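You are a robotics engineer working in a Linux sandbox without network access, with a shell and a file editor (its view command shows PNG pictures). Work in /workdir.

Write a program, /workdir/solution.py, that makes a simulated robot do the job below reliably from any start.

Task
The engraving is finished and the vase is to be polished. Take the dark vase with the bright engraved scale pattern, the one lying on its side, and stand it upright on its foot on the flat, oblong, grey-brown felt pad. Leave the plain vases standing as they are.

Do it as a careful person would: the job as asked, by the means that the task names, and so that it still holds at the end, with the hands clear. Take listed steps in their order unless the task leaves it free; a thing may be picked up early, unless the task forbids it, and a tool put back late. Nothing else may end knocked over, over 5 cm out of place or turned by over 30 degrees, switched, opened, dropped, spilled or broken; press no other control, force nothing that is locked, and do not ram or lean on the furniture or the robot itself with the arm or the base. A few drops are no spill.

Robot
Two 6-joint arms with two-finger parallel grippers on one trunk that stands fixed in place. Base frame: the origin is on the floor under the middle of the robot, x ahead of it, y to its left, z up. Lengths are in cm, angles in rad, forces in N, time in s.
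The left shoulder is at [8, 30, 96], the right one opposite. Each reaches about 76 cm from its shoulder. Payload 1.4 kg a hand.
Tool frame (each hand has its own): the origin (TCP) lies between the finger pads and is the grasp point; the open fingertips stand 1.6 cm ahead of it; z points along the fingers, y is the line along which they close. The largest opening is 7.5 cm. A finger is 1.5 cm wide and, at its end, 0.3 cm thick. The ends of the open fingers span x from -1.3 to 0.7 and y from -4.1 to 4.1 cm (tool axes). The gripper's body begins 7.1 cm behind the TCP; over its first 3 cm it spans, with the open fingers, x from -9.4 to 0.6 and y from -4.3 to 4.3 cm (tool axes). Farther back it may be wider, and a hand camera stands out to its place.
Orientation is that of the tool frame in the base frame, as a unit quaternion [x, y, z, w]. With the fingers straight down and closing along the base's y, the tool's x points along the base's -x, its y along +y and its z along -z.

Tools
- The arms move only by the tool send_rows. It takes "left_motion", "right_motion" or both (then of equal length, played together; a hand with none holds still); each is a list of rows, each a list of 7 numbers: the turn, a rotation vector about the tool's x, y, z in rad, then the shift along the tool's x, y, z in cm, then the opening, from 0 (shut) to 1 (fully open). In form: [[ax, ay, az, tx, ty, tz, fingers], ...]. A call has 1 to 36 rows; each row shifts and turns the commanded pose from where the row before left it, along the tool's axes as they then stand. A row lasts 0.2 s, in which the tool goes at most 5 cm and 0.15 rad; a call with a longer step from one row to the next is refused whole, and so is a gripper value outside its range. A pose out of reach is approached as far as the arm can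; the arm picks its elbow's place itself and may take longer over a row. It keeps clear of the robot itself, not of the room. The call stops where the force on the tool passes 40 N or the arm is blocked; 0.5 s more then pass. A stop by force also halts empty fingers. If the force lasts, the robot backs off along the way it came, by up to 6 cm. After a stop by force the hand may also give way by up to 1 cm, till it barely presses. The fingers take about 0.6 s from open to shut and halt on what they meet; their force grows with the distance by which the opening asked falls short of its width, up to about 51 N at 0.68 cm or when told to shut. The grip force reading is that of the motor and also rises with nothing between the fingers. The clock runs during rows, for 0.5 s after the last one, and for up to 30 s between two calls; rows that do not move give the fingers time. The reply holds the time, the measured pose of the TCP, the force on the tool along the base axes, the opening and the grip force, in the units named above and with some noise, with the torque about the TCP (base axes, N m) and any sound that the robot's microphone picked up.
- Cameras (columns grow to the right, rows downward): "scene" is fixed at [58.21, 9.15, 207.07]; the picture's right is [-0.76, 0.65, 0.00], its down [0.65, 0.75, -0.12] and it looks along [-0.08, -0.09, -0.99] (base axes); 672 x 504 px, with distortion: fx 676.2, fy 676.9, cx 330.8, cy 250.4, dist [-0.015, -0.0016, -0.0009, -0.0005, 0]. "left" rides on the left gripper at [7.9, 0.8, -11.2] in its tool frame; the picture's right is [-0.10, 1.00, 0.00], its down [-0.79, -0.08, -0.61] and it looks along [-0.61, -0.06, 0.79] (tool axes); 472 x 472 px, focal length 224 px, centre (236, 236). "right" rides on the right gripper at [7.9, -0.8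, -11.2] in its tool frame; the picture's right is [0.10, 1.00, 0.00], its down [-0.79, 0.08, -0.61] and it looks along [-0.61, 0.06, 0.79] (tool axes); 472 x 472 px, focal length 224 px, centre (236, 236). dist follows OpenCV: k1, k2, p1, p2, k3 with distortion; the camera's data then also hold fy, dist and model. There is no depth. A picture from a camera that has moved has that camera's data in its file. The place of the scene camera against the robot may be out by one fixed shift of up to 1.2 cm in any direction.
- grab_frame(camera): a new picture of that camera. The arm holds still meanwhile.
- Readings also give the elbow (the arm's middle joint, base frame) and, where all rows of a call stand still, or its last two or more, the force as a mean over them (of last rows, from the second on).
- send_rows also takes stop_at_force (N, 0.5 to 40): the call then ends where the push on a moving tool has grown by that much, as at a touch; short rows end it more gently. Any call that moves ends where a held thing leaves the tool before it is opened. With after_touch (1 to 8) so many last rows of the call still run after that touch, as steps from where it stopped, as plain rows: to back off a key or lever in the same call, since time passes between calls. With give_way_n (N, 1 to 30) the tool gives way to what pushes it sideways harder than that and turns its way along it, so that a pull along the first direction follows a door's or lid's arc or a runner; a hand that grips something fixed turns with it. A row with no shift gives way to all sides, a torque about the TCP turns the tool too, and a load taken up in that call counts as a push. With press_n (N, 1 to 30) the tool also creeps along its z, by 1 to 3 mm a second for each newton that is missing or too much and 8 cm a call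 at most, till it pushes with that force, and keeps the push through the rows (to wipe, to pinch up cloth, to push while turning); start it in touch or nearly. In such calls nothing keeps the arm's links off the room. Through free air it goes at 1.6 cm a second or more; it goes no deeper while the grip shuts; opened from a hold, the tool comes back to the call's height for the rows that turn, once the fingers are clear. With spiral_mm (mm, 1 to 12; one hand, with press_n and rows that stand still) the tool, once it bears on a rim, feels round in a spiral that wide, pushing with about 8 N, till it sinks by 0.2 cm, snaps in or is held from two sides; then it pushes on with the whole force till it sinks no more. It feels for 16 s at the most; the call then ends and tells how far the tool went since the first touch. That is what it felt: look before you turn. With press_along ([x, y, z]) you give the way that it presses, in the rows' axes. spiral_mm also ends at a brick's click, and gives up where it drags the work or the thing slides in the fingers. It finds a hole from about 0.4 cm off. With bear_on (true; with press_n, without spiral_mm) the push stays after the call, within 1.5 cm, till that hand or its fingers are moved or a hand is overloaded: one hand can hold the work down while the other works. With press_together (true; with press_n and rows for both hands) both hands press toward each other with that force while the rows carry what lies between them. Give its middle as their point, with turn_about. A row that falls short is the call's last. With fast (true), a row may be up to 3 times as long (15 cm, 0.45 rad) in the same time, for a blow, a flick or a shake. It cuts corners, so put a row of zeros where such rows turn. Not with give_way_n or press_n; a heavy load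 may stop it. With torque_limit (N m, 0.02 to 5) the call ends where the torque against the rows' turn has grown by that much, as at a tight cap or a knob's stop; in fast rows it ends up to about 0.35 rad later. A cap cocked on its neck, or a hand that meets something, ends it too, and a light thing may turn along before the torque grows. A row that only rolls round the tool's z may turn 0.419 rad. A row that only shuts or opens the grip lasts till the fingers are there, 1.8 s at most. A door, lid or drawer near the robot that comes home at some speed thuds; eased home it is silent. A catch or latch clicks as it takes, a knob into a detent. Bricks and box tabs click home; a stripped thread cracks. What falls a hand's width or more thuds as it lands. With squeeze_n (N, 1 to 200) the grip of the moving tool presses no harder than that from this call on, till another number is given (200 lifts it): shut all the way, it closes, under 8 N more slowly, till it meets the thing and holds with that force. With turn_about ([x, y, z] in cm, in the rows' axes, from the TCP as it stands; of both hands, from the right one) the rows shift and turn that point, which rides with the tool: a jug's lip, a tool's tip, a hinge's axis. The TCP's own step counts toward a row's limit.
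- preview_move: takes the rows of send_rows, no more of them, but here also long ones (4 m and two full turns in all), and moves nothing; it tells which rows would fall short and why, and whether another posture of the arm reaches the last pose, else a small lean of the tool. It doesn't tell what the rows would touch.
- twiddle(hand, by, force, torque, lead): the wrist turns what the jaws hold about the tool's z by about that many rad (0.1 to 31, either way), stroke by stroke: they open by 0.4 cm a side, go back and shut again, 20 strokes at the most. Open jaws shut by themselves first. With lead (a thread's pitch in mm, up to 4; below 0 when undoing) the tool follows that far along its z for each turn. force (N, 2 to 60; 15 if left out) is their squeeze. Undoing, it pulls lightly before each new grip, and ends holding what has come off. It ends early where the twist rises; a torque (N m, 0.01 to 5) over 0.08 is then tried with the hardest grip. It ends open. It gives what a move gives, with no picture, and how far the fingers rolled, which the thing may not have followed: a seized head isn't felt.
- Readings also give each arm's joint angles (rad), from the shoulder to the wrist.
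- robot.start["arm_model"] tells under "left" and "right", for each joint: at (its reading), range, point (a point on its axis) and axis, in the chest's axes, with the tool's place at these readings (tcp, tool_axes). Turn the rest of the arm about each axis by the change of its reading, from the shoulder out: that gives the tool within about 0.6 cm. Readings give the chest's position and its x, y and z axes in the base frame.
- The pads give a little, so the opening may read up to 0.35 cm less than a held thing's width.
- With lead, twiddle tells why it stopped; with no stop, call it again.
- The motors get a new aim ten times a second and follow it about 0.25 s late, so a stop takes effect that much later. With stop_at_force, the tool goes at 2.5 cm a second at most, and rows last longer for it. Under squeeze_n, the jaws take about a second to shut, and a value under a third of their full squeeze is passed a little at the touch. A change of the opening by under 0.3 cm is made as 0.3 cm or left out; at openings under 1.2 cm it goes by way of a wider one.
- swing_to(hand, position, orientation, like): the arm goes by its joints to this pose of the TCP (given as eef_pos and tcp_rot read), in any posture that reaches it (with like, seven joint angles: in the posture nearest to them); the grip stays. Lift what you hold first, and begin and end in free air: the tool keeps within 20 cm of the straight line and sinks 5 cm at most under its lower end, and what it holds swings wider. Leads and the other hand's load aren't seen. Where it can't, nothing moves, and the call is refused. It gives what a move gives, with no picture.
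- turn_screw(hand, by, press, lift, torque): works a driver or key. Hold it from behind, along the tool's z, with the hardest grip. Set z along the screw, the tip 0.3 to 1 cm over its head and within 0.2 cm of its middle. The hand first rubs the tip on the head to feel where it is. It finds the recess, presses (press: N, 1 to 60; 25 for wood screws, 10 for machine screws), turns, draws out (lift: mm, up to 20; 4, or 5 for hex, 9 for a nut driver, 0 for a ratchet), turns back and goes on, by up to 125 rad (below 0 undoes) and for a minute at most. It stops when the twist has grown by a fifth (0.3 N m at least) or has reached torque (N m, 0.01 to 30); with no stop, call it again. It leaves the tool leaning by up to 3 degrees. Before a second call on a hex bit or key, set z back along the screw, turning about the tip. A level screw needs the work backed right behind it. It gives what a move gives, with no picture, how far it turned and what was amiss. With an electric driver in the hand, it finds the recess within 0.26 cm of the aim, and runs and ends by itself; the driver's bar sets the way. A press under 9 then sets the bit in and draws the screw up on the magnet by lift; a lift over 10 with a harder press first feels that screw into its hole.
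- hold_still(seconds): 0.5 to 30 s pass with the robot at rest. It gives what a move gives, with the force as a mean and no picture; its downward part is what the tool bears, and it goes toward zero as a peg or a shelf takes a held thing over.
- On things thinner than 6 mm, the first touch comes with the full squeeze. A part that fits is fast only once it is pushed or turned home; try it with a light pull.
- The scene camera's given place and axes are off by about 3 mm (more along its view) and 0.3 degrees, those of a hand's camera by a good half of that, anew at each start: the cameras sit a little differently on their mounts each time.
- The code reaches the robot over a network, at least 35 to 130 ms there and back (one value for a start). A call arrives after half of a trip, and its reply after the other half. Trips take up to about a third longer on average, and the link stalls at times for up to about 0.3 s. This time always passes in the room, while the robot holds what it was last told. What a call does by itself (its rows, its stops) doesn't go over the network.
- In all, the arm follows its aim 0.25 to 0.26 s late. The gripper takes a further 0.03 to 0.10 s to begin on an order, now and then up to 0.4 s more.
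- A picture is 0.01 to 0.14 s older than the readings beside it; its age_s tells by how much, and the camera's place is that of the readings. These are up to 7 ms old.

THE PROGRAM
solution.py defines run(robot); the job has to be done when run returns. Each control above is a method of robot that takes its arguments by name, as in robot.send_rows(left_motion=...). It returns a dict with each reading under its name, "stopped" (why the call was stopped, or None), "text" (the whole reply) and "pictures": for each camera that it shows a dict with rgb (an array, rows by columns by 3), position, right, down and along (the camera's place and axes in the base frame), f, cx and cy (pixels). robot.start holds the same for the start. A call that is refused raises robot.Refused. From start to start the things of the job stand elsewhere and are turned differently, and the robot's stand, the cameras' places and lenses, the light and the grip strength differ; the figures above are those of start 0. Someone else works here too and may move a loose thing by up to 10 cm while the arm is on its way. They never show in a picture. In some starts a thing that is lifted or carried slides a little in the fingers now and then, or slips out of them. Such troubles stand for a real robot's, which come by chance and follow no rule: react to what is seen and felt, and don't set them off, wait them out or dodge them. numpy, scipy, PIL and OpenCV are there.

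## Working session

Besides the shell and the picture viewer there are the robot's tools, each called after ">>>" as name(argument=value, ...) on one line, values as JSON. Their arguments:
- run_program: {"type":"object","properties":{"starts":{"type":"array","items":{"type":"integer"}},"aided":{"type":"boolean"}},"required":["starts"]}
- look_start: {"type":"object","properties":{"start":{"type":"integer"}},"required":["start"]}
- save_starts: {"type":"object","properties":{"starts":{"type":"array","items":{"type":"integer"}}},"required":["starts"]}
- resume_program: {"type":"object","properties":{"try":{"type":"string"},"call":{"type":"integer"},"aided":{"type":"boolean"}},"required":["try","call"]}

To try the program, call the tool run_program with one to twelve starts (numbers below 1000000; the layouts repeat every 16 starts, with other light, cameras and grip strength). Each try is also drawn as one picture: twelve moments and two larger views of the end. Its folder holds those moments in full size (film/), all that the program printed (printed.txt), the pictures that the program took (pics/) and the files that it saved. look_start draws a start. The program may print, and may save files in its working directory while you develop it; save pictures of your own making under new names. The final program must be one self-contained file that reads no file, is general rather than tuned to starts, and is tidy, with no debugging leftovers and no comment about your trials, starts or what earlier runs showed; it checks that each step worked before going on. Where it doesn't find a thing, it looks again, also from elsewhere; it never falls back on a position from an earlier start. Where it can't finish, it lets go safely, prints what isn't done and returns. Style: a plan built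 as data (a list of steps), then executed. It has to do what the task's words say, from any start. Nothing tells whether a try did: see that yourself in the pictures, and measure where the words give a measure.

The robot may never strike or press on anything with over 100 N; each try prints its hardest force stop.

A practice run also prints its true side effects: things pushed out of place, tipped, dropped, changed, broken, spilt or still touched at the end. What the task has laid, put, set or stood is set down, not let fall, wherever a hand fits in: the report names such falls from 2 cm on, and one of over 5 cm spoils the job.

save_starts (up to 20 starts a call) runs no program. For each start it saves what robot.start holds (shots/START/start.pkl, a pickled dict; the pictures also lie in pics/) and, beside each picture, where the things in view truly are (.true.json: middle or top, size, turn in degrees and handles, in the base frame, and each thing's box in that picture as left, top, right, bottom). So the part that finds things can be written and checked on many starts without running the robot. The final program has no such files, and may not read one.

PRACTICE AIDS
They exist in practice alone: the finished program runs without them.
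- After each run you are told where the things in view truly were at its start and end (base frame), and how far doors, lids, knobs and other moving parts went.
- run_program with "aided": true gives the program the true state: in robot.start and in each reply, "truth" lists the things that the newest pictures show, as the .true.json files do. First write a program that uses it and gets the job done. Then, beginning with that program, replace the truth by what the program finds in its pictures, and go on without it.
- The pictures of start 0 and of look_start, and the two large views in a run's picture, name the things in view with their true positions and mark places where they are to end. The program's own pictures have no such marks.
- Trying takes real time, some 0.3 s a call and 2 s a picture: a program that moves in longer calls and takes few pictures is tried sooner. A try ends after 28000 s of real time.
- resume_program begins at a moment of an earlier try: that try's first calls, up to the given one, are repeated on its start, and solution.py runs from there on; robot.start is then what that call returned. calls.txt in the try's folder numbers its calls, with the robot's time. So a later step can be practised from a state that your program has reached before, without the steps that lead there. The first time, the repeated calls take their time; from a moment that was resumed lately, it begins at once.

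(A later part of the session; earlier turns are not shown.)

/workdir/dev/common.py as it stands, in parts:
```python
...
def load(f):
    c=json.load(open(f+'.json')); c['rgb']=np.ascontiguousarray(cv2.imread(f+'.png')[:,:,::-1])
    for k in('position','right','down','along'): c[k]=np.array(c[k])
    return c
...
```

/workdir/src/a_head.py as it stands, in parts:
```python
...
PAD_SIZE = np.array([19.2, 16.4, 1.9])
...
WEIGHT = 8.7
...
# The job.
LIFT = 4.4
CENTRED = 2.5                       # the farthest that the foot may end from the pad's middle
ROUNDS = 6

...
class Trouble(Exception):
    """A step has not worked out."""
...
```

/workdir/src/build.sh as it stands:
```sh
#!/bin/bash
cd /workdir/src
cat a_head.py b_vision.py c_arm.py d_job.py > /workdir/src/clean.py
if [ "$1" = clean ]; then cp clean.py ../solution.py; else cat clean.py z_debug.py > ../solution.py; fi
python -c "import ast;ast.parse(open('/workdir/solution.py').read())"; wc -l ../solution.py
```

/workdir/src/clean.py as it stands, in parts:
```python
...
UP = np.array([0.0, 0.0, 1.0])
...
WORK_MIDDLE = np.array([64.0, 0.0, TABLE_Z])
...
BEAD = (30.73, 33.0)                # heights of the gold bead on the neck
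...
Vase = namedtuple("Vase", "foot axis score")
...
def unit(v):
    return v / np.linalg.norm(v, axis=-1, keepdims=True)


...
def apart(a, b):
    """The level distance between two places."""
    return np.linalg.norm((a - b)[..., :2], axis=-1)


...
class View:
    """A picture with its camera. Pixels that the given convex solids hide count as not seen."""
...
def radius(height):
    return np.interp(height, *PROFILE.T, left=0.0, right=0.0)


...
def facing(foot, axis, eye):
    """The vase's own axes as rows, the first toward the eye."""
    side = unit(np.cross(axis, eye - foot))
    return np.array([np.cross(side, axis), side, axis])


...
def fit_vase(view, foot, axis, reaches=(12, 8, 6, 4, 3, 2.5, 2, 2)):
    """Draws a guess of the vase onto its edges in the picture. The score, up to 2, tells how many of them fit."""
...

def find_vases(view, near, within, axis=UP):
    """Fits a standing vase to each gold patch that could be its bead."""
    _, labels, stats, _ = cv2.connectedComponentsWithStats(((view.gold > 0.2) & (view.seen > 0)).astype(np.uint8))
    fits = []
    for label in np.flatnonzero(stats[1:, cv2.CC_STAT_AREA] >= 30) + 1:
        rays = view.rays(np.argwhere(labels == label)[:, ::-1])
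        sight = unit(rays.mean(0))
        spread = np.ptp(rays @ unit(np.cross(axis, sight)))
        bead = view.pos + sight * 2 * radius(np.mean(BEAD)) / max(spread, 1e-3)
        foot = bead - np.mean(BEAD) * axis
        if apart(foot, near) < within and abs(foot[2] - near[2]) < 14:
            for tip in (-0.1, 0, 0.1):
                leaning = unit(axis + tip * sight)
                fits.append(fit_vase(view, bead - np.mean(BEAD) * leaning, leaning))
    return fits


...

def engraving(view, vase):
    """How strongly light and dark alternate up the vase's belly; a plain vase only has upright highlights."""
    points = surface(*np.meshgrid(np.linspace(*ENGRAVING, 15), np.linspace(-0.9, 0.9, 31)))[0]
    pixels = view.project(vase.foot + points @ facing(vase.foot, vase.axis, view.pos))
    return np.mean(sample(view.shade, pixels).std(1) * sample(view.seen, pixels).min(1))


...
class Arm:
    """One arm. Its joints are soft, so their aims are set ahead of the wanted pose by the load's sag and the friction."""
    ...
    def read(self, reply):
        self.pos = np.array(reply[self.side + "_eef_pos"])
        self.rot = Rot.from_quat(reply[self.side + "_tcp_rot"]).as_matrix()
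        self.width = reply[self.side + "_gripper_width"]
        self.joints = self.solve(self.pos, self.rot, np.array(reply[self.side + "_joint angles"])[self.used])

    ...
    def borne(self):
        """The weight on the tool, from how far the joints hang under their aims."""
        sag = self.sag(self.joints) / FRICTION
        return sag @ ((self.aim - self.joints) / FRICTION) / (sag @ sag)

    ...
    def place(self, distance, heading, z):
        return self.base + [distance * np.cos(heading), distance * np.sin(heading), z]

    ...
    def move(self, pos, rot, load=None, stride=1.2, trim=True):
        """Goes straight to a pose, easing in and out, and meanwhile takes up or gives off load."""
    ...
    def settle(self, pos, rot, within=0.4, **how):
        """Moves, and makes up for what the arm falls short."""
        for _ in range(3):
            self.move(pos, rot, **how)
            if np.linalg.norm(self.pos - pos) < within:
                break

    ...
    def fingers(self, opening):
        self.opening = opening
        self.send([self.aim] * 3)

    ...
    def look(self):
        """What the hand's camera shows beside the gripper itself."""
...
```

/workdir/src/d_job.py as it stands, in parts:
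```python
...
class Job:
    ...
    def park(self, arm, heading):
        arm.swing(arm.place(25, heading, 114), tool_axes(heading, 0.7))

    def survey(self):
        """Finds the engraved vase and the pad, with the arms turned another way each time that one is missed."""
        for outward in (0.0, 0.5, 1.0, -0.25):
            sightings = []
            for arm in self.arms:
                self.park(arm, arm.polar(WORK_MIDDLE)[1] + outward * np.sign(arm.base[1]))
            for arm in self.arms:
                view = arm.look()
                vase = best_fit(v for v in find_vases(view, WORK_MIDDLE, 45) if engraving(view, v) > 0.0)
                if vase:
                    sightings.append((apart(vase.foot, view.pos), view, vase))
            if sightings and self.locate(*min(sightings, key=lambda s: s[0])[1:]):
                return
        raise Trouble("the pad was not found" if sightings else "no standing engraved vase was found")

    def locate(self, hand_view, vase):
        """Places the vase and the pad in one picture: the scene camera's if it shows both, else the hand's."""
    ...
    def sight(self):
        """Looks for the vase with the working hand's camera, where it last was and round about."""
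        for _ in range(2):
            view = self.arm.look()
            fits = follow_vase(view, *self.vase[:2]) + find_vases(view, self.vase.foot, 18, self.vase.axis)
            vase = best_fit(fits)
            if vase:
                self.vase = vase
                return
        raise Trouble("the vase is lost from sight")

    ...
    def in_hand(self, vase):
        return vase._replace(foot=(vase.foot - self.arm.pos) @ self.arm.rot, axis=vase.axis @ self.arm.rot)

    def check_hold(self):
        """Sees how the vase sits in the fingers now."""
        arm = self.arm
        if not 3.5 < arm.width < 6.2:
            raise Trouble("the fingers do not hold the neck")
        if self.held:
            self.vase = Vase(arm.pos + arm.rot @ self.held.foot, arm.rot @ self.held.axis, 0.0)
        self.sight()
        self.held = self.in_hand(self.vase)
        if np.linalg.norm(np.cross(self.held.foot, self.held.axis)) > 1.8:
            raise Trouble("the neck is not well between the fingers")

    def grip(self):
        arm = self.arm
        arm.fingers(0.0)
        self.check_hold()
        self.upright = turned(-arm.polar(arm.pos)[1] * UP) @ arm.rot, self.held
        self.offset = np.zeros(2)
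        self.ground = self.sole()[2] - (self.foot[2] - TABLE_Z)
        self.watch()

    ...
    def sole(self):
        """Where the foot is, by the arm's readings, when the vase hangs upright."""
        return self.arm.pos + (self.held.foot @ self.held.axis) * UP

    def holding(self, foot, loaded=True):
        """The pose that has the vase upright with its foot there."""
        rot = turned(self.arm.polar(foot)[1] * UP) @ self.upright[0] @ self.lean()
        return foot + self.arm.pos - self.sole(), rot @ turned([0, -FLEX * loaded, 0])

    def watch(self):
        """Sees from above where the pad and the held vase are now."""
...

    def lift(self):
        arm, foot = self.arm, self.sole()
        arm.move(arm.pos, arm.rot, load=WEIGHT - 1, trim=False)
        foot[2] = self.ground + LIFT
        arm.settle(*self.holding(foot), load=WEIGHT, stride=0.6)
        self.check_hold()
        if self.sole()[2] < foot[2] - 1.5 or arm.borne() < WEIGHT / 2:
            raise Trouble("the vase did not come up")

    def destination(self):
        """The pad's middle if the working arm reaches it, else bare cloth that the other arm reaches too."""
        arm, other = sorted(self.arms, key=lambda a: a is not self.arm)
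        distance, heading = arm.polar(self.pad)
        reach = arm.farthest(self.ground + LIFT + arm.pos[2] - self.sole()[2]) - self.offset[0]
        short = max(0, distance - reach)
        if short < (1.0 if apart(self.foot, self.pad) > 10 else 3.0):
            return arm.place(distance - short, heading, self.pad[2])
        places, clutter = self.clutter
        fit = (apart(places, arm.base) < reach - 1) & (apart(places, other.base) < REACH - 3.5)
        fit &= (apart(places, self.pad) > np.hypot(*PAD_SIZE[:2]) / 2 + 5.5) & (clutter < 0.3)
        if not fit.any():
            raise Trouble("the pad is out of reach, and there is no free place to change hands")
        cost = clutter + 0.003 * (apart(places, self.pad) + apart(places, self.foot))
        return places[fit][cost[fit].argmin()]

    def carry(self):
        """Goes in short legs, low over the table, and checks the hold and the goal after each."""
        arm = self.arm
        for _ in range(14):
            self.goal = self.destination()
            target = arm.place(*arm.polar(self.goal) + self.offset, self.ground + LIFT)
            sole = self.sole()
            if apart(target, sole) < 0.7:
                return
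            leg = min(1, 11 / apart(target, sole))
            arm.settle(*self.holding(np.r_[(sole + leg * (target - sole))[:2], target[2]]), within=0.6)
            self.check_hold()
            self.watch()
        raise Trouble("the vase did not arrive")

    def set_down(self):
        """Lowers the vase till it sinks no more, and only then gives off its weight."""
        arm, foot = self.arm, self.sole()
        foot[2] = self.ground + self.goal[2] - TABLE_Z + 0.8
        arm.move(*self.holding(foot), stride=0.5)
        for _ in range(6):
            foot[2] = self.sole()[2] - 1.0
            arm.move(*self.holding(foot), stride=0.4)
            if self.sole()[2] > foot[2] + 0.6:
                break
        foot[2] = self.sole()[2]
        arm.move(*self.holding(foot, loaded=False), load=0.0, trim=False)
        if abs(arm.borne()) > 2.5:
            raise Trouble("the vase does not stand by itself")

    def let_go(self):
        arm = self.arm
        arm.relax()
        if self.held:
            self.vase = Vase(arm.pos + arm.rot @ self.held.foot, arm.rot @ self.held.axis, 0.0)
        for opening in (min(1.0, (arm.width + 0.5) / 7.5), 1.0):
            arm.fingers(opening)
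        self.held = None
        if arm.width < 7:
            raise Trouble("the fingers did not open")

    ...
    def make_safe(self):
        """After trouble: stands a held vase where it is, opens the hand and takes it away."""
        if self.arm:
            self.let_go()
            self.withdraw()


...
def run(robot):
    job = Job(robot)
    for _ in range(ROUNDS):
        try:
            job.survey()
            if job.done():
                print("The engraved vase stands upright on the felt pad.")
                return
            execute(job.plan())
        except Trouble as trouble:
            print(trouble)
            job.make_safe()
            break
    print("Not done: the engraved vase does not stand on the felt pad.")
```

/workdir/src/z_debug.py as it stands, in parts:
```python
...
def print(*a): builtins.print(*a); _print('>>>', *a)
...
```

View /workdir/pics/a.png

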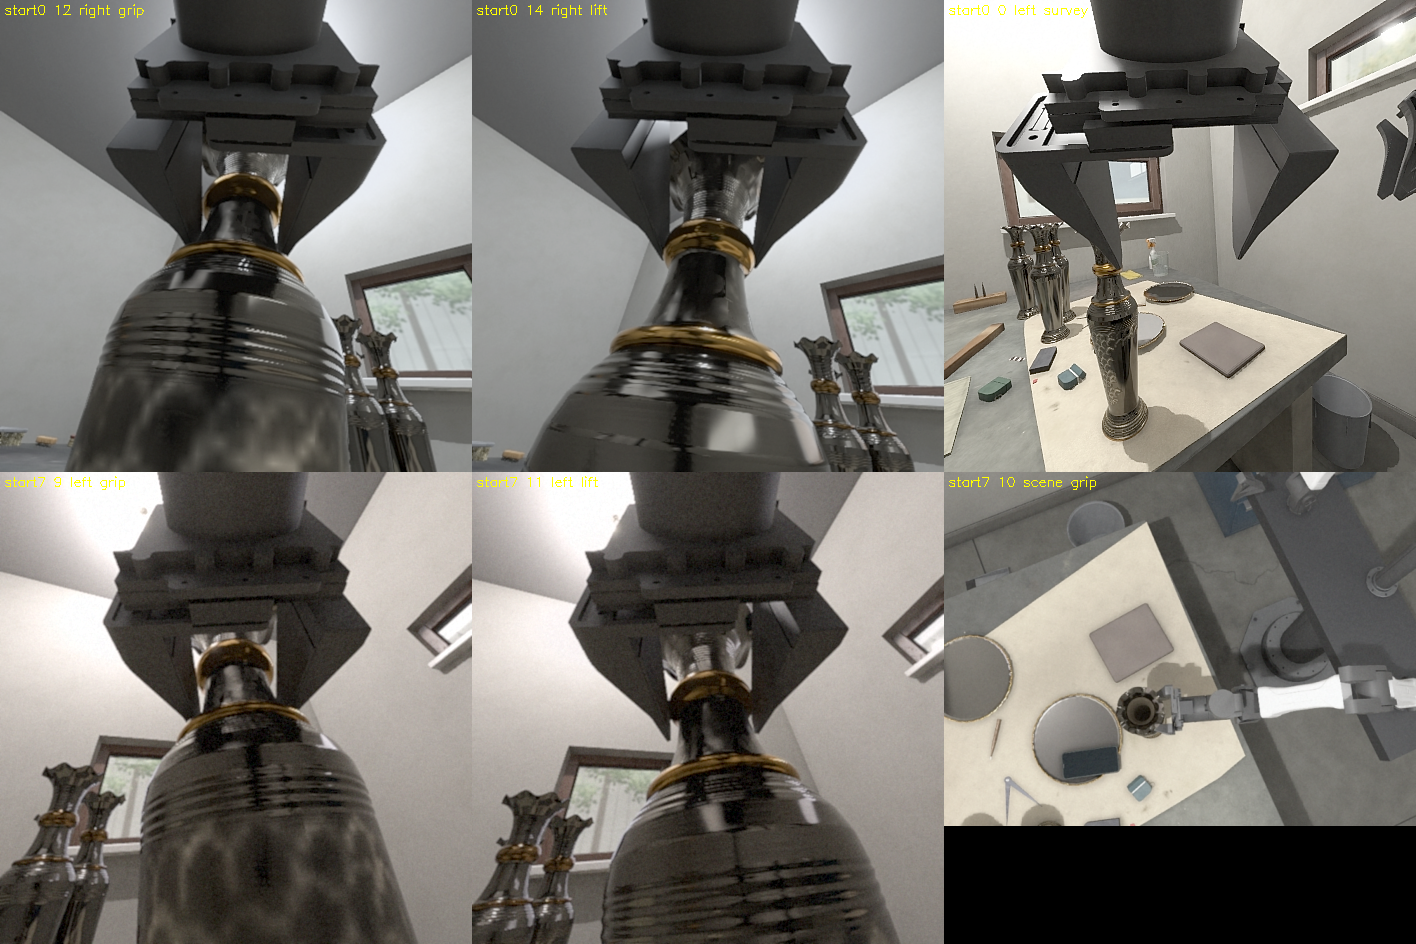

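```bash
cd /workdir/src
python - <<'EOF'
s=open('b_vision.py').read()
old=s[s.index("def find_vases("):s.index("def engraving(")]
new='''def refine_vase(view, vase):
    """Tries the fit again from nearer, farther and tipped guesses, since its outline hardly tells these apart."""
    for _ in range(3):
        bead = vase.foot + np.mean(BEAD) * vase.axis
        fits = []
        for scale, tip in ((-0.14, 0), (-0.06, 0), (0.06, 0), (0.14, 0), (0, -0.07), (0, 0.07)):
            axis = unit(vase.axis + tip * unit(bead - view.pos))
            fits.append(fit_vase(view, bead + scale * (bead - view.pos) - np.mean(BEAD) * axis, axis))
        best = max(fits, key=lambda fit: fit.score)
        if best.score < vase.score + 0.03:
            break
        vase = best
    return vase


def find_vases(view, near, within, axis=UP):
    """Fits a standing vase to each gold patch that could be its bead."""
    _, labels, stats, _ = cv2.connectedComponentsWithStats(((view.gold > 0.2) & (view.seen > 0)).astype(np.uint8))
    fits = []
    for label in np.flatnonzero(stats[1:, cv2.CC_STAT_AREA] >= 30) + 1:
        rays = view.rays(np.argwhere(labels == label)[:, ::-1])
        sight = unit(rays.mean(0))
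        spread = np.ptp(rays @ unit(np.cross(axis, sight)))
        foot = view.pos + sight * 2 * radius(np.mean(BEAD)) / max(spread, 1e-3) - np.mean(BEAD) * axis
        if apart(foot, near) < within + 10 and abs(foot[2] - near[2]) < 14:
            fits.append(refine_vase(view, fit_vase(view, foot, axis)))
    return [fit for fit in fits if apart(fit.foot, near) < within]


def follow_vase(view, foot, axis):
    """Fits the vase from guesses round the place where it is expected, and lower down in case it has slid."""
    _, side, up = facing(foot, axis, view.pos)
    best = Vase(foot, axis, 0.0)
    for across, sunk in ((0, 0), (0, 1), (0, -1), (1, 0), (-1, 0), (0, 2), (0, 3), (0, 4), (0, 5), (0, 6), (0, 7), (0, 8)):
        fit = fit_vase(view, foot + across * side - sunk * up, axis, (16, 12, 9, 6, 4, 3, 3))
        best = max(best, fit, key=lambda vase: vase.score)
        if best.score > 1.4:
            break
    return refine_vase(view, best)


def best_fit(fits):
    return max((fit for fit in fits if fit.score > 1.0), key=lambda fit: fit.score, default=None)


'''
s=s.replace(old,new); open('b_vision.py','w').write(s)
s=open('d_job.py').read()
s=s.replace("fits = follow_vase(view, *self.vase[:2]) + find_vases(view, self.vase.foot, 18, self.vase.axis)","fits = [follow_vase(view, *self.vase[:2])] + find_vases(view, self.vase.foot, 18, self.vase.axis)")
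open('d_job.py','w').write(s)
EOF
./build.sh
cat > /workdir/dev/off.py <<'EOF'
import sys,pickle,time,glob; sys.path.insert(0,'/workdir/src')
from clean import *
np.set_printoptions(precision=2,suppress=True,linewidth=190)
class Fake:
    def __init__(s,start): s.start=start
    def grab_frame(s,camera): return dict(pictures={camera:s.pic})
def entries(run):
    start,L=pickle.load(open(f'/workdir/runs/{run}/log.pkl','rb'))
    r=Fake(start); arms={h:Arm(r,h) for h in('left','right')}
    for i,(cam,S,pic,truth,step) in enumerate(L):
        T={t['name']:t for t in truth or []}
        for a in arms.values(): a.read(S)
        if cam=='scene': yield i,cam,View(pic),arms,T,step
        else:
            r.pic=pic; yield i,cam,arms[cam].look(),arms,T,step
def runs(pat): return sorted(p.split('/')[-2] for p in glob.glob(f'/workdir/runs/{pat}/log.pkl'))
EOF
cat > /workdir/dev/t7.py <<'EOF'
from off import *
for run in runs('012_*'):
    for i,cam,v,arms,T,step in entries(run):
        if cam!='scene' and step in('survey','face'):
            t=time.time(); fs=find_vases(v,WORK_MIDDLE,75); c=np.array(T['engraved vase']['centre'])-[0,0,20.2]
            print(run[4:],i,cam[0],'%.1fs'%(time.time()-t),' | '.join(('%.2f'%f.score)+(' ERR %s'%(f.foot-c).round(1) if apart(f.foot,c)<15 else ' other %s'%f.foot[:2].round())+' e%.3f'%engraving(v,f) for f in fs if f.score>.85))
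for run,ids in (('012_start0',(14,15)),('012_start7',(11,12))):
    for i,cam,v,arms,T,step in entries(run):
        if i in ids:
            a=arms[cam]; f=follow_vase(v,a.pos+28.6*a.rot[:,0],-a.rot[:,0]); print(run,i,f.score,(a.pos-f.foot)@f.axis,f.axis@a.rot)
EOF
cd /workdir/dev; python t7.py
```

```text
833 ../solution.py
start0 0 l 1.9s 0.85 other [89.  7.] e0.071 | 1.82 ERR [ 2.1 -1.5  4.5] e0.047 | 1.51 other [119.  27.] e0.017
start0 1 r 0.9s 1.51 ERR [ 0.3 -0.7 -1.3] e0.047
start0 3 l 1.0s 
start0 4 r 0.8s 1.67 ERR [-0.4 -1.1  0.3] e0.031
start0 6 r 1.2s 1.66 ERR [ 0.1 -0.2  0. ] e0.044 | 1.17 other [106.  24.] e0.018
start1 0 l 1.0s 1.66 ERR [-0.9 -1.  -0.1] e0.053
start1 1 r 1.0s 1.30 ERR [-0.6 -0.2  1.7] e0.053
start1 3 l 1.8s 1.70 ERR [ 0.1 -0.9  0.7] e0.055
start1 20 l 1.0s 1.64 ERR [ 0.4 -1.4  0.1] e0.060 | 1.35 other [116.  21.] e0.015
start1 21 r 0.4s 1.28 ERR [-0.4  0.1  1.7] e0.052
start1 23 r 2.5s 1.55 ERR [1.4 0.3 1.4] e0.055
start1 36 l 0.7s 1.25 other [116.  21.] e0.012
start1 37 r 2.0s 1.53 ERR [1.  0.4 1.3] e0.050
start2 0 l 1.6s 1.78 ERR [-0.2  0.4  0.1] e0.050 | 1.59 other [109.  25.] e0.017
start2 1 r 1.1s 0.90 other [74. 26.] e0.027 | 0.92 other [100.  47.] e0.038
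start2 3 r 1.8s 0.92 other [ 36. -13.] e0.000 | 1.84 ERR [1.5 3.  3.9] e0.045 | 1.20 other [102.  25.] e0.014
start2 21 l 1.5s 1.44 other [110.  25.] e0.015
start2 22 r 1.8s 0.85 ERR [ 9.3  4.4 -2.9] e0.040 | 1.49 ERR [2.9 3.  3.8] e0.051
start3 0 l 1.3s 1.58 ERR [4.6 0.7 5. ] e0.032 | 1.09 other [125.  26.] e0.022
start3 1 r 0.2s 1.57 ERR [-1.8  0.4 -3.2] e0.035
start3 3 r 0.9s 1.63 ERR [-0.1  0.3 -0.7] e0.038 | 1.28 other [118.  35.] e0.020
start3 22 l 1.0s 1.47 ERR [ 4.6 -0.8  3.4] e0.030 | 1.17 other [122.  25.] e0.013
start3 23 r 1.6s 1.58 ERR [-2.3 -0.2 -1.9] e0.040
start4 0 l 0.4s 1.51 ERR [ 0.7  3.3 -1.5] e0.029 | 1.02 other [115.  26.] e0.019
start4 1 r 1.6s 0.87 ERR [ 6.6  8.8 -2.5] e0.032 | 1.54 ERR [1.4 3.4 3.9] e0.035
start4 3 r 1.4s 1.78 ERR [1.  2.8 3.9] e0.040 | 1.28 other [101.  25.] e0.016
start4 20 l 0.9s 1.03 other [116.  26.] e0.019 | 1.37 ERR [ 4.5 -1.1 -4.8] e0.027
start4 21 r 2.0s 1.60 ERR [2.3 2.8 3.9] e0.044
start5 0 l 0.9s 1.74 ERR [ 1.7 -0.7  2.3] e0.051 | 1.31 other [118.  23.] e0.017
start5 1 r 0.7s 1.44 ERR [ 0.3 -0.1 -0.1] e0.047
start5 3 r 2.0s 1.55 ERR [0.1 0.4 0.5] e0.050
start5 16 l 1.2s 1.15 other [118.  23.] e0.017 | 1.64 ERR [ 3.5 -1.3  2.9] e0.048
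start5 17 r 1.4s 1.50 ERR [-0.1 -0.3  0.2] e0.054
start7 0 l 0.6s 1.59 ERR [-1.2  1.1 -1.2] e0.033 | 1.08 other [121.  28.] e0.018
start7 1 r 0.6s 1.34 ERR [-1.3  1.   1.9] e0.024
start7 3 l 1.2s 1.64 ERR [ 0.1  0.6 -1. ] e0.040 | 1.16 other [114.  29.] e0.017
start9 0 l 0.8s 1.17 other [123.  29.] e0.012
start9 1 r 1.1s 1.52 ERR [3.1 1.9 0.4] e0.054
start9 3 l 1.7s 1.74 ERR [ 2.1 -3.2  3.9] e0.052 | 1.44 other [113.  28.] e0.018
start9 22 l 1.1s 1.10 other [123.  30.] e0.011 | 1.43 ERR [ 2.3 -4.2  5.1] e0.054
start9 23 r 1.6s 0.87 ERR [10.3  3.1 -4.6] e0.021 | 1.57 ERR [1.5 0.6 1.7] e0.045
start9 25 l 0.2s 1.60 ERR [ 4.1 -2.3  6.6] e0.056
start9 26 r 1.7s 1.39 ERR [ 1.  -0.6  1.3] e0.047
012_start0 14 1.4260249554367201 32.16518183473926 [-1.   -0.    0.07]
012_start0 15 1.4260249554367201 32.169202554544555 [-1.   -0.    0.07]
012_start7 11 1.2053291536050157 30.5794983916969 [-1.    0.01  0.07]
012_start7 12 1.2225705329153604 30.563727036341227 [-1.    0.01  0.06]
```

```bash
cd /workdir/src
python - <<'EOF'
s=open('d_job.py').read()
def sub(a,b):
    global s
    assert s.count(a)==1,(s.count(a),a); s=s.replace(a,b)
def between(a,b,new):
    global s
    s=s[:s.index(a)]+new+s[s.index(b):]
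sub("arm.place(25, heading, 114)","arm.place(25, heading, 120)")
sub("""                    sightings.append((apart(vase.foot, view.pos), view, vase))
            if sightings and self.locate(*min(sightings, key=lambda s: s[0])[1:]):""","""                    sightings.append((view, vase))
            if sightings and self.locate(*max(sightings, key=lambda s: s[1].score)):""")
between("    def check_hold(self):","    def grip(self):",'''    def check_hold(self):
        """Sees how the vase sits in the fingers now."""
        arm = self.arm
        if not 3.5 < arm.width < 6.2:
            raise Trouble("the fingers do not hold the neck")
        if self.held:
            self.vase = Vase(arm.pos + arm.rot @ self.held.foot, arm.rot @ self.held.axis, 0.0)
        self.sight()
        self.held = self.in_hand(self.vase)
        if np.linalg.norm(np.cross(self.held.foot, self.held.axis)) > 1.8:
            raise Trouble("the neck is not well between the fingers")

''')
between("    def lift(self):","    def destination(self):",'''    def lift(self):
        arm = self.arm
        arm.move(arm.pos, arm.rot, load=WEIGHT - 1, trim=False)
        self.keep_up()
        if arm.borne() < WEIGHT / 2:
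            raise Trouble("the arm does not bear the vase")

    def keep_up(self):
        """Brings the foot to carrying height, anew whenever the vase has slid down in the fingers."""
        for _ in range(4):
            foot = self.sole()
            if foot[2] > self.ground + LIFT - 0.7:
                return
            self.arm.settle(*self.holding(np.r_[foot[:2], self.ground + LIFT]), load=WEIGHT, stride=0.6)
            self.check_hold()
        raise Trouble("the vase does not come up")

''')
sub("for _ in range(14):","for _ in range(20):")
sub("leg = min(1, 11 / apart(target, sole))","leg = 1 / np.ceil(apart(target, sole) / LEG)")
sub("""            self.check_hold()
            self.watch()
        raise""","""            self.check_hold()
            self.keep_up()
            self.watch()
        raise""")
between("    def set_down(self):","    def let_go(self):",'''    def set_down(self):
        """Lowers the vase till it sinks no more, and only then gives off its weight."""
        arm, foot = self.arm, self.sole()
        for _ in range(9):
            foot[2] = self.sole()[2] - 1.0
            arm.move(*self.holding(foot), stride=0.4)
            if self.sole()[2] > foot[2] + 0.7 and foot[2] < self.ground + PAD_SIZE[2] + 0.3:
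                break
        foot[2] = self.sole()[2]
        arm.move(*self.holding(foot, loaded=False), load=0.0, trim=False)
        if abs(arm.borne()) > 2.5:
            raise Trouble("the vase does not stand by itself")

''')
sub("""        if self.arm:
            self.let_go()""","""        if self.arm:
            if self.held and self.arm.load and self.arm.width > 3.5:
                self.set_down()
            self.let_go()""")
sub("""            job.make_safe()
            break
""","""            job.make_safe()
""")
open('d_job.py','w').write(s)
s=open('a_head.py').read()
sub("LIFT = 4.4\n","LIFT = 4.4                          # of the foot over the table while it is carried\nLEG = 5.0                           # the farthest that it is carried between two looks\n")
sub("ROUNDS = 6","ROUNDS = 4")
open('a_head.py','w').write(s)
EOF
./build.sh
cat > /workdir/dev/summ.py <<'EOF'
"""summ.py pattern: one line a run"""
import sys,glob,re,numpy as np
for d in sorted(glob.glob(f'/workdir/runs/{sys.argv[1]}/debug.txt'),key=lambda p:(p.split('/')[-2][:3],int(p.split('start')[-1].split('/')[0]))):
    t=open(d).read(); L=t.split('\n'); ev=[]; step=None; pv=pp=None; hs=[]; zs=[]; tl=[]
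    for l in L:
        if l.startswith('=='): step=l[3:]
        m=re.search(r'pic (\d+) \w+ TRUE (\[.*?\]) tilt (\d+) z (\S+) pad (\[.*?\]|None)',l)
        if m:
            v=np.array(eval(m[2])); p=eval(m[5]); p=None if p is None else np.array(p)
            if pv is not None and step in('survey','face','reach','grip') and pstep in('survey','face','reach','grip') and np.linalg.norm(v-pv)>.6: ev.append(f'vase moved {(v-pv).round(1)} @{step}{m[1]}')
            if pp is not None and p is not None and np.linalg.norm(p-pp)>.6: ev.append(f'pad moved {(p-pp).round(1)} @{step}{m[1]}')
            if step=='carry': zs.append(float(m[4])); tl.append(int(m[3]))
            pv,pstep=v,step; pp=p if p is not None else pp
        m=re.search(r'held h (\S+)',l)
        if m:
            h=float(m[1])
            if hs and step!='grip' and abs(h-hs[-1])>.7: ev.append(f'slid {hs[-1]:.1f}>{h:.1f} @{step}')
            hs.append(h)
        if '!!' in l or (l.startswith('>>>') and 'stands upright' not in l): ev.append(l.strip()[:150])
    fs=[float(x) for x in re.findall(r"fit \('(\S+)'",t)]; ps=[float(x) for x in re.findall(r"pad (\d\.\d\d) ",t)]; ms=[float(x) for x in re.findall(r"mouth (\d\.\d\d) ",t)]
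    print(d.split('/')[-2],'OK' if 'stands upright' in t else 'FAIL','grips',t.count('== grip'),'off %.1f'%np.linalg.norm((pv-pp)[:2]) if pv is not None and pp is not None else '',
          'z %.1f-%.1f tilt %d'%(min(zs)-72.1,max(zs)-72.1,max(tl)) if zs else '','min fit %.2f pad %.2f mouth %.2f'%(min(fs or [0]),min(ps or [0]),min(ms or [0])),'none',t.count('fit None'),L[-2],'; '.join(ev))
EOF
python /workdir/dev/summ.py '012_*'
```

```text
842 ../solution.py
012_start0 FAIL grips 1 off 31.8  min fit 1.16 pad 0.62 mouth 0.31 none 3 cpu 5.9 t 49.7 >>> could not lift it: the vase is lost from sight; >>> Not done: the engraved vase does not stand on the felt pad.
012_start1 OK grips 2 off 1.3 z 3.7-4.1 tilt 1 min fit 1.12 pad 0.19 mouth 0.76 none 1 cpu 13.7 t 124.4 
012_start2 OK grips 1 off 0.4 z 3.9-4.2 tilt 1 min fit 1.29 pad 0.23 mouth 0.74 none 2 cpu 8.7 t 67.0 
012_start3 OK grips 1 off 0.8 z 3.7-4.3 tilt 4 min fit 1.27 pad 0.30 mouth 0.54 none 1 cpu 8.2 t 68.7 
012_start4 OK grips 1 off 0.2 z 3.7-4.1 tilt 1 min fit 1.14 pad 0.28 mouth 0.68 none 1 cpu 8.2 t 63.3 
012_start5 OK grips 1 off 0.9 z 3.9-4.4 tilt 2 min fit 1.32 pad 0.42 mouth 0.77 none 0 cpu 6.9 t 62.9 
012_start7 FAIL grips 1 off 23.7  min fit 1.30 pad 0.62 mouth 0.86 none 2 cpu 4.7 t 45.2 >>> could not lift it: the vase is lost from sight; >>> Not done: the engraved vase does not stand on the felt pad.
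012_start9 OK grips 1 off 1.7 z 2.9-3.8 tilt 1 min fit 1.24 pad 0.42 mouth 0.29 none 2 cpu 9.9 t 81.1 
```

>>> run_program(starts=[0,7,16,36,38,11], aided=true)

```text
start 0: the program ran to its end; ended at 90 s after 62 calls; force stops 0; side effects: none; picture: runs/013_start0/film.png
truly, at the start (base frame, cm): engraved vase middle [59.8, 16.4, 92.3], turned -58.0 degrees; felt pad middle [65.1, -14.8, 73.1]; earphone case ring middle [75.1, 24.9, 72.9], turned to -0.0 degrees (shut 0.0, open 75.0); earphone case middle [78.3, 25.3, 73.2], turned -162.0 degrees; earphone case lid middle [79.2, 22.8, 73.7], turned to 28.0 degrees (shut 0.0, open 100.0)
truly, at the end (base frame, cm): engraved vase middle [65.8, -14.2, 94.2], turned -88.0 degrees; felt pad middle [65.0, -14.8, 73.1]
truly, parts that move: earphone case ring turns from 0 (shut) to 75 (open) degrees: -0 at the start, -0 to -0 on the way, -0 at the end; earphone case lid turns from 0 (shut) to 100 (open) degrees: 28 at the start, 28 to 28 on the way, 28 at the end
The engraved vase stands upright on the felt pad.

start 7: the program ran to its end; ended at 149 s after 96 calls; force stops 0; side effects: none; picture: runs/013_start7/film.png
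truly, at the start (base frame, cm): engraved vase middle [69.0, 8.7, 92.3], turned 126.0 degrees; felt pad middle [65.1, -14.8, 73.1]; earphone case middle [78.3, 25.3, 73.2], turned -162.0 degrees; earphone case lid middle [79.2, 22.8, 73.7], turned to 28.0 degrees (shut 0.0, open 100.0)
truly, at the end (base frame, cm): engraved vase middle [65.5, -14.6, 94.2], turned 116.0 degrees; felt pad middle [65.0, -14.8, 73.1]
truly, parts that move: earphone case lid turns from 0 (shut) to 100 (open) degrees: 28 at the start, 28 to 28 on the way, 28 at the end
could not lift it: the neck is not well between the fingers
The engraved vase stands upright on the felt pad.

start 16: the program ran to its end; ended at 105 s after 68 calls; force stops 0; side effects: none; picture: runs/013_start16/film.png
truly, at the start (base frame, cm): engraved vase middle [59.8, 16.4, 92.3], turned -58.0 degrees; felt pad middle [65.1, -14.8, 73.1]; earphone case middle [78.3, 25.3, 73.2], turned -162.0 degrees; earphone case lid middle [79.2, 22.8, 73.7], turned to 28.0 degrees (shut 0.0, open 100.0)
truly, at the end (base frame, cm): engraved vase middle [65.2, -14.3, 94.2], turned -68.0 degrees; felt pad middle [65.1, -14.8, 73.1]
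truly, parts that move: earphone case lid turns from 0 (shut) to 100 (open) degrees: 28 at the start, 28 to 28 on the way, 28 at the end
The engraved vase stands upright on the felt pad.

start 36: the program ran to its end; ended at 87 s after 62 calls; force stops 0; side effects: none; picture: runs/013_start36/film.png
truly, at the start (base frame, cm): engraved vase middle [52.5, 12.6, 92.3], turned 59.0 degrees; felt pad middle [60.1, -19.8, 73.1]; earphone case middle [73.3, 20.3, 73.2], turned -162.0 degrees; earphone case lid middle [74.2, 17.8, 73.7], turned to 28.0 degrees (shut 0.0, open 100.0); bit of red wax middle [79.4, 27.7, 72.4], turned -90.0 degrees
truly, at the end (base frame, cm): engraved vase middle [60.7, -19.6, 94.2], turned 27.0 degrees; felt pad middle [60.1, -19.8, 73.1]
truly, parts that move: earphone case lid turns from 0 (shut) to 100 (open) degrees: 28 at the start, 28 to 28 on the way, 28 at the end
The engraved vase stands upright on the felt pad.

start 38: the program ran to its end; ended at 102 s after 63 calls; force stops 0; side effects: none; picture: runs/013_start38/film.png
truly, at the start (base frame, cm): engraved vase middle [61.4, 5.6, 92.3], turned -105.0 degrees; felt pad middle [65.1, -14.8, 73.1]; earphone case middle [78.3, 25.3, 73.2], turned -162.0 degrees; earphone case lid middle [79.2, 22.8, 73.7], turned to 28.0 degrees (shut 0.0, open 100.0)
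truly, at the end (base frame, cm): engraved vase middle [65.4, -14.9, 94.2], turned -128.0 degrees; felt pad middle [65.1, -14.8, 73.1]
truly, parts that move: earphone case lid turns from 0 (shut) to 100 (open) degrees: 28 at the start, 28 to 28 on the way, 28 at the end
The engraved vase stands upright on the felt pad.

start 11: the program ran to its end; ended at 91 s after 65 calls; force stops 0; side effects: none; picture: runs/013_start11/film.png
truly, at the start (base frame, cm): engraved vase middle [61.3, 32.2, 92.3], turned 37.0 degrees; felt pad middle [65.1, -9.8, 73.1]; earphone case middle [78.3, 30.3, 73.2], turned -162.0 degrees; earphone case lid middle [79.2, 27.8, 73.7], turned to 28.0 degrees (shut 0.0, open 100.0)
truly, at the end (base frame, cm): engraved vase middle [65.4, -9.4, 94.2], turned 2.0 degrees; felt pad middle [65.0, -9.8, 73.1]
truly, parts that move: earphone case lid turns from 0 (shut) to 100 (open) degrees: 28 at the start, 28 to 28 on the way, 28 at the end; earphone case lid turns from 0 (shut) to 100 (open) degrees: 28 at the start, 28 to 28 on the way, 28 at the end; earphone case lid turns from 0 (shut) to 100 (open) degrees: -0 at the start, -0 to -0 on the way, -0 at the end
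The engraved vase stands upright on the felt pad.
```

```bash
cd /workdir; python dev/summ.py '013_*'; sed -n '/== grip/,/== survey/p' runs/013_start7/debug.txt | head -48 | cut -c1-200
```

```text
013_start0 OK grips 1 off 1.0 z 3.5-4.4 tilt 5 min fit 1.22 pad 0.33 mouth 0.72 none 0 cpu 26.3 t 87.8 
013_start7 OK grips 2 off 0.5 z 3.3-4.0 tilt 1 min fit 1.26 pad 0.25 mouth 0.74 none 0 cpu 30.7 t 147.0 slid 28.4>34.8 @lift; >>> could not lift it: the neck is not well between the fingers
013_start11 OK grips 1 off 0.6 z 3.5-4.3 tilt 1 min fit 1.23 pad 0.22 mouth 0.60 none 0 cpu 28.3 t 90.2 
013_start16 OK grips 1 off 0.5 z 3.1-4.3 tilt 2 min fit 1.27 pad 0.50 mouth 0.41 none 0 cpu 28.3 t 102.4 slid 28.1>34.5 @lift
013_start36 OK grips 1 off 0.6 z 3.5-4.0 tilt 2 min fit 1.15 pad 0.47 mouth 0.46 none 0 cpu 24.1 t 85.7 
013_start38 OK grips 1 off 0.3 z 3.4-4.3 tilt 1 min fit 1.28 pad 0.40 mouth 0.48 none 0 cpu 27.3 t 99.2 slid 28.5>33.2 @lift; slid 33.7>34.6 @lift
== grip
    fingers 0.00 4.99 [ 69.77   8.33 100.59]
      pic 9 left TRUE [69.0, 8.6, 92.3] tilt 0 z 72.1 pad [65.1, -14.8, 73.1]
      fit ('1.31', array([69.04,  8.77, 72.21]), array([ 0.02, -0.03,  1.  ])) [1.31 0.76 0.49]
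      held h 28.39 neck [-0.   -0.4  -0.07] axis [-0.13  1.79]
      pic 10 scene TRUE [69.0, 8.6, 92.3] tilt 0 z 72.1 pad [65.1, -14.8, 73.1]
      pad 0.62 [ 64.84 -15.6   74.  ]
      mouth 0.87 [68.77  7.53 72.1 ] near [69.77  8.33 72.1 ]
== lift
    t29.2 l to [ 69.77   8.33 100.59] r 67.4 err [0.09 0.07 0.44] rot [-0.1 -0.7  0. ] strain [ 3 14 -5  4 -4 -3] load 7.7 borne 7.5 w 4.99 elb 1.46/1.46
    t32.1 l to [ 69.86   8.4  104.99] r 67.4 err [-0.13  0.    2.68] rot [ 0.2 -3.  -0.1] strain [ 3 17  4 26  2 -1] load 8.7 borne 7.6 w 4.58 elb 1.39/1.39
    t34.1 l to [ 69.86   8.4  104.99] r 67.4 err [-0.08 -0.15  2.5 ] rot [ 0.1 -3.3  0. ] strain [ 1 38 19 52  5 -4] load 8.7 borne 6.3 w 4.58 elb 1.39/1.39
    t36.3 l to [ 69.86   8.4  104.99] r 67.4 err [0.05 0.03 2.48] rot [-0.  -3.8 -0.1] strain [-2 54 28 95  7 -4] load 8.7 borne 4.6 w 4.58 elb 1.39/1.39
      pic 11 left TRUE [68.9, 8.3, 92.5] tilt 3 z 71.9 pad [65.1, -14.8, 73.1]
      fit ('1.52', array([67.13,  9.37, 72.74]), array([ 0.11, -0.05,  0.99])) [1.52 1.49 0.44]
      held h 34.84 neck [ 0.22 -0.43  1.07] axis [ 0.23 11.81]
    t39.9 l to [ 69.91   8.43 111.44] r 67.5 err [ 0.09  0.06 -3.76] rot [-0.1  6.  -0.1] strain [-2 12 -7  7 -4 -6] load 8.7 borne 8.5 w 4.58 elb 1.38/1.39
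    t42.3 l to [ 69.91   8.43 111.44] r 67.5 err [-0.01 -0.17 -0.62] rot [0.3 0.8 0.1] strain [  0 -16 -12 -16  -1  -4] load 8.7 borne 9.6 w 4.56 elb 1.37/1.37
    t43.7 l to [ 69.91   8.43 111.44] r 67.5 err [ 0.06  0.07 -0.21] rot [ 0.   0.1 -0.1] strain [ -1 -19 -13 -14   6   2] load 8.7 borne 9.5 w 4.73 elb 1.37/1.37
      pic 12 left TRUE [70.5, 8.2, 95.2] tilt 2 z 74.8 pad [65.1, -14.8, 73.1]
      fit ('1.49', array([69.59,  9.32, 75.84]), array([ 0.06, -0.05,  1.  ])) [1.49 1.46 0.81]
>>> could not lift it: the neck is not well between the fingers
== make_safe
== set_down
    t47.1 l to [ 69.97   8.5  110.23] r 67.5 err [-0.19  0.13  1.25] rot [-0.4 -0.7 -0.1] strain [ -1  24  10 -29  -1  -6] load 8.7 borne 9.4 w 4.54 elb 1.41/1.41
    t48.6 l to [ 69.97   8.5  110.48] r 67.5 err [-0.06  0.01  0.15] rot [-0.1 -0.4  0.3] strain [ -4  26   6 -19  -8   0] load 8.7 borne 9.1 w 4.54 elb 1.42/1.42
    t50.2 l to [ 69.97   8.5  109.63] r 67.5 err [ 0.07  0.04 -0.24] rot [ 0.1  0.2 -0.1] strain [ -2  21   8 -17  -4   1] load 8.7 borne 9.0 w 4.54 elb 1.43/1.43
    t51.8 l to [ 69.97   8.5  108.39] r 67.5 err [-0.02 -0.13 -0.13] rot [-0.   0.1  0.1] strain [  0  20   8 -17   1  -2] load 8.7 borne 9.0 w 4.54 elb 1.45/1.45
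    t53.3 l to [ 69.97   8.5  107.26] r 67.5 err [-0.03 -0.01  0.57] rot [-0.1 -0.6 -0.1] strain [ -4  25  13 -17  -6   3] load 8.7 borne 8.9 w 4.54 elb 1.47/1.47
    t54.9 l to [ 69.97   8.5  106.83] r 67.5 err [-0.06  0.08  0.96] rot [-0.1 -1.7 -0. ] strain [-3 29 15  6 -7 -4] load 8.7 borne 8.0 w 4.54 elb 1.47/1.48
    t57.7 l to [ 69.97   8.5  107.79] r 67.5 err [ 0.03 -0.05 -0.29] rot [-0.1  0.5 -0.2] strain [  2 -15  -7   4  -5  -7] load 0.0 borne 0.1 w 4.54 elb 1.46/1.46
== let_go
    fingers 0.67 5.04 [ 70.05   8.53 107.44]
    fingers 1.00 7.49 [ 70.05   8.52 107.44]
== withdraw
    t65.6 l to [ 62.67  10.98 106.58] r 59.8 err [-0.1  -0.01 -0.28] rot [-0.1  0.5  0.1] strain [  1 -11   3   6  -1   2] load 0.0 borne -0.2 w 7.49 elb 1.87/1.87
    t72.6 l to [ 51.2  14.8 115.3] r 47.7 err [ 0.05 -0.01 -0.16] rot [ 0.   0.4 -0.2] strain [-2  5  0  2 -2  1] load 0.0 borne -0.1 w 7.49 elb 1.16/1.16
== survey
== grip
    fingers 0.00 4.85 [ 71.65   7.63 100.93]
      pic 22 left TRUE [70.8, 7.9, 92.3] tilt 1 z 72.0 pad [65.1, -14.8, 73.1]
      fit ('1.37', array([71.04,  8.35, 72.25]), array([ 0.02, -0.04,  1.  ])) [1.37 1.3  0.49]
      held h 28.70 neck [ 0.   -0.4  -0.05] axis [-0.59  1.74]
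      pic 23 scene TRUE [70.8, 7.9, 92.3] tilt 1 z 72.0 pad [65.1, -14.8, 73.1]
      pad 0.58 [ 64.84 -15.6   74.  ]
      mouth 0.86 [70.65  7.03 72.1 ] near [71.65  7.63 72.1 ]
== lift
    t101.3 l to [ 71.65   7.63 100.93] r 69.4 err [0.09 0.03 0.45] rot [-0.1 -0.7 -0.1] strain [ 1 13 -3 -3 -4 -2] load 7.7 borne 7.7 w 4.85 elb 1.31/1.32
```

```bash
cd /workdir; for r in 013_start0 012_start3 013_start16 013_start38; do echo "### $r"; sed -n '/== grip/,/== let_go/p' runs/$r/debug.txt | grep -E "TRUE|held|fit" | grep -v scene | awk '/TRUE/{t=$2" tilt "$9" z "$11} /fit/{f=$2} /held/{print t, f, $0}' | sed 's/  */ /g'; done
```

```text
### 013_start0
9 tilt 0 z 72.1 ('1.45', held h 28.67 neck [-0. -0.05 -0.09] axis [0.32 1.45]
11 tilt 2 z 75.8 ('1.57', held h 28.90 neck [-0. -0.06 -0.09] axis [0.42 0.34]
12 tilt 5 z 75.6 ('1.37', held h 29.25 neck [ 0. -0.05 0.06] axis [0.68 5.74]
14 tilt 1 z 76.2 ('1.22', held h 29.16 neck [ 0.02 -0.03 0.15] axis [-0.02 5.55]
16 tilt 0 z 76.2 ('1.22', held h 29.16 neck [0.01 0.01 0.12] axis [0.34 5.2 ]
18 tilt 1 z 76.5 ('1.27', held h 29.14 neck [0.01 0.04 0.12] axis [0.27 5.24]
20 tilt 0 z 76.2 ('1.35', held h 29.16 neck [ 0.01 -0.02 0.14] axis [-0.14 5.67]
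22 tilt 1 z 76.3 ('1.36', held h 29.16 neck [0.01 0. 0.1 ] axis [0.05 5.61]
24 tilt 1 z 76.3 ('1.39', held h 29.18 neck [ 0.01 -0.02 0.09] axis [-0.06 5.61]
### 012_start3
9 tilt 0 z 72.1 ('1.44', held h 28.28 neck [0. 0.06 0.04] axis [-0.47 2.07]
11 tilt 1 z 75.8 ('1.47', held h 28.43 neck [-0. 0.01 -0.07] axis [0.18 2.22]
12 tilt 4 z 75.9 ('1.27', held h 28.82 neck [-0. 0.03 -0.04] axis [-0.07 6.61]
14 tilt 1 z 76.4 ('1.31', held h 28.80 neck [0. 0.04 0.02] axis [-0.22 6.67]
16 tilt 3 z 75.8 ('1.57', held h 29.08 neck [ 0.02 -0.05 0.11] axis [-0.34 11.59]
18 tilt 1 z 76.1 ('1.57', held h 29.06 neck [0.03 0.02 0.15] axis [-0.34 11.59]
20 tilt 1 z 76.4 ('1.61', held h 29.04 neck [ 0.03 -0.03 0.15] axis [-0.3 11.6]
### 013_start16
9 tilt 1 z 72.0 ('1.27', held h 28.11 neck [-0.03 -0.07 0.32] axis [-0.86 -5.6 ]
11 tilt 3 z 71.9 ('1.31', held h 34.51 neck [ 0.14 -0.03 1.11] axis [0.41 7.22]
12 tilt 2 z 75.8 ('1.41', held h 34.64 neck [ 0.01 -0.04 0.13] axis [0.8 3.38]
13 tilt 2 z 76.4 ('1.52', held h 34.42 neck [ 0.08 -0.15 0.72] axis [-0.02 6.11]
15 tilt 0 z 75.8 ('1.45', held h 34.39 neck [ 0.12 -0.08 0.99] axis [0.47 6.9 ]
17 tilt 2 z 75.9 ('1.47', held h 34.39 neck [ 0.13 -0.09 1.04] axis [-0.05 6.89]
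19 tilt 1 z 75.7 ('1.42', held h 34.29 neck [ 0.12 -0.07 1.03] axis [0.68 6.61]
21 tilt 0 z 75.7 ('1.36', held h 34.53 neck [ 0.19 -0.15 1.03] axis [-0.62 10.33]
23 tilt 2 z 75.2 ('1.41', held h 34.50 neck [ 0.18 -0.18 0.98] axis [-0.65 10.08]
25 tilt 2 z 75.7 ('1.48', held h 34.51 neck [ 0.22 -0.18 1.04] axis [-0.84 11.95]
### 013_start38
9 tilt 1 z 72.1 ('1.31', held h 28.47 neck [-0.01 0.28 -0.27] axis [0.19 1.29]
11 tilt 7 z 71.8 ('1.31', held h 33.18 neck [-0.02 0.14 -0.19] axis [-2.41 4.2 ]
12 tilt 6 z 74.6 ('1.28', held h 33.69 neck [-0.06 0.28 -0.35] axis [-0.87 9.3 ]
13 tilt 3 z 75.0 ('1.39', held h 34.62 neck [0.21 0.29 0.87] axis [-0.41 13.47]
14 tilt 0 z 75.5 ('1.52', held h 34.63 neck [0.18 0.26 0.74] axis [-0.31 13.86]
16 tilt 0 z 76.2 ('1.47', held h 34.69 neck [0.22 0.28 0.81] axis [ 0.02 14.86]
18 tilt 1 z 76.1 ('1.40', held h 34.90 neck [0.11 0.17 0.45] axis [-0.64 13.4 ]
20 tilt 0 z 76.4 ('1.33', held h 34.51 neck [0.16 0.19 0.69] axis [-0.18 13.24]
22 tilt 1 z 75.9 ('1.43', held h 34.52 neck [0.16 0.26 0.68] axis [-0.19 13.4 ]
```

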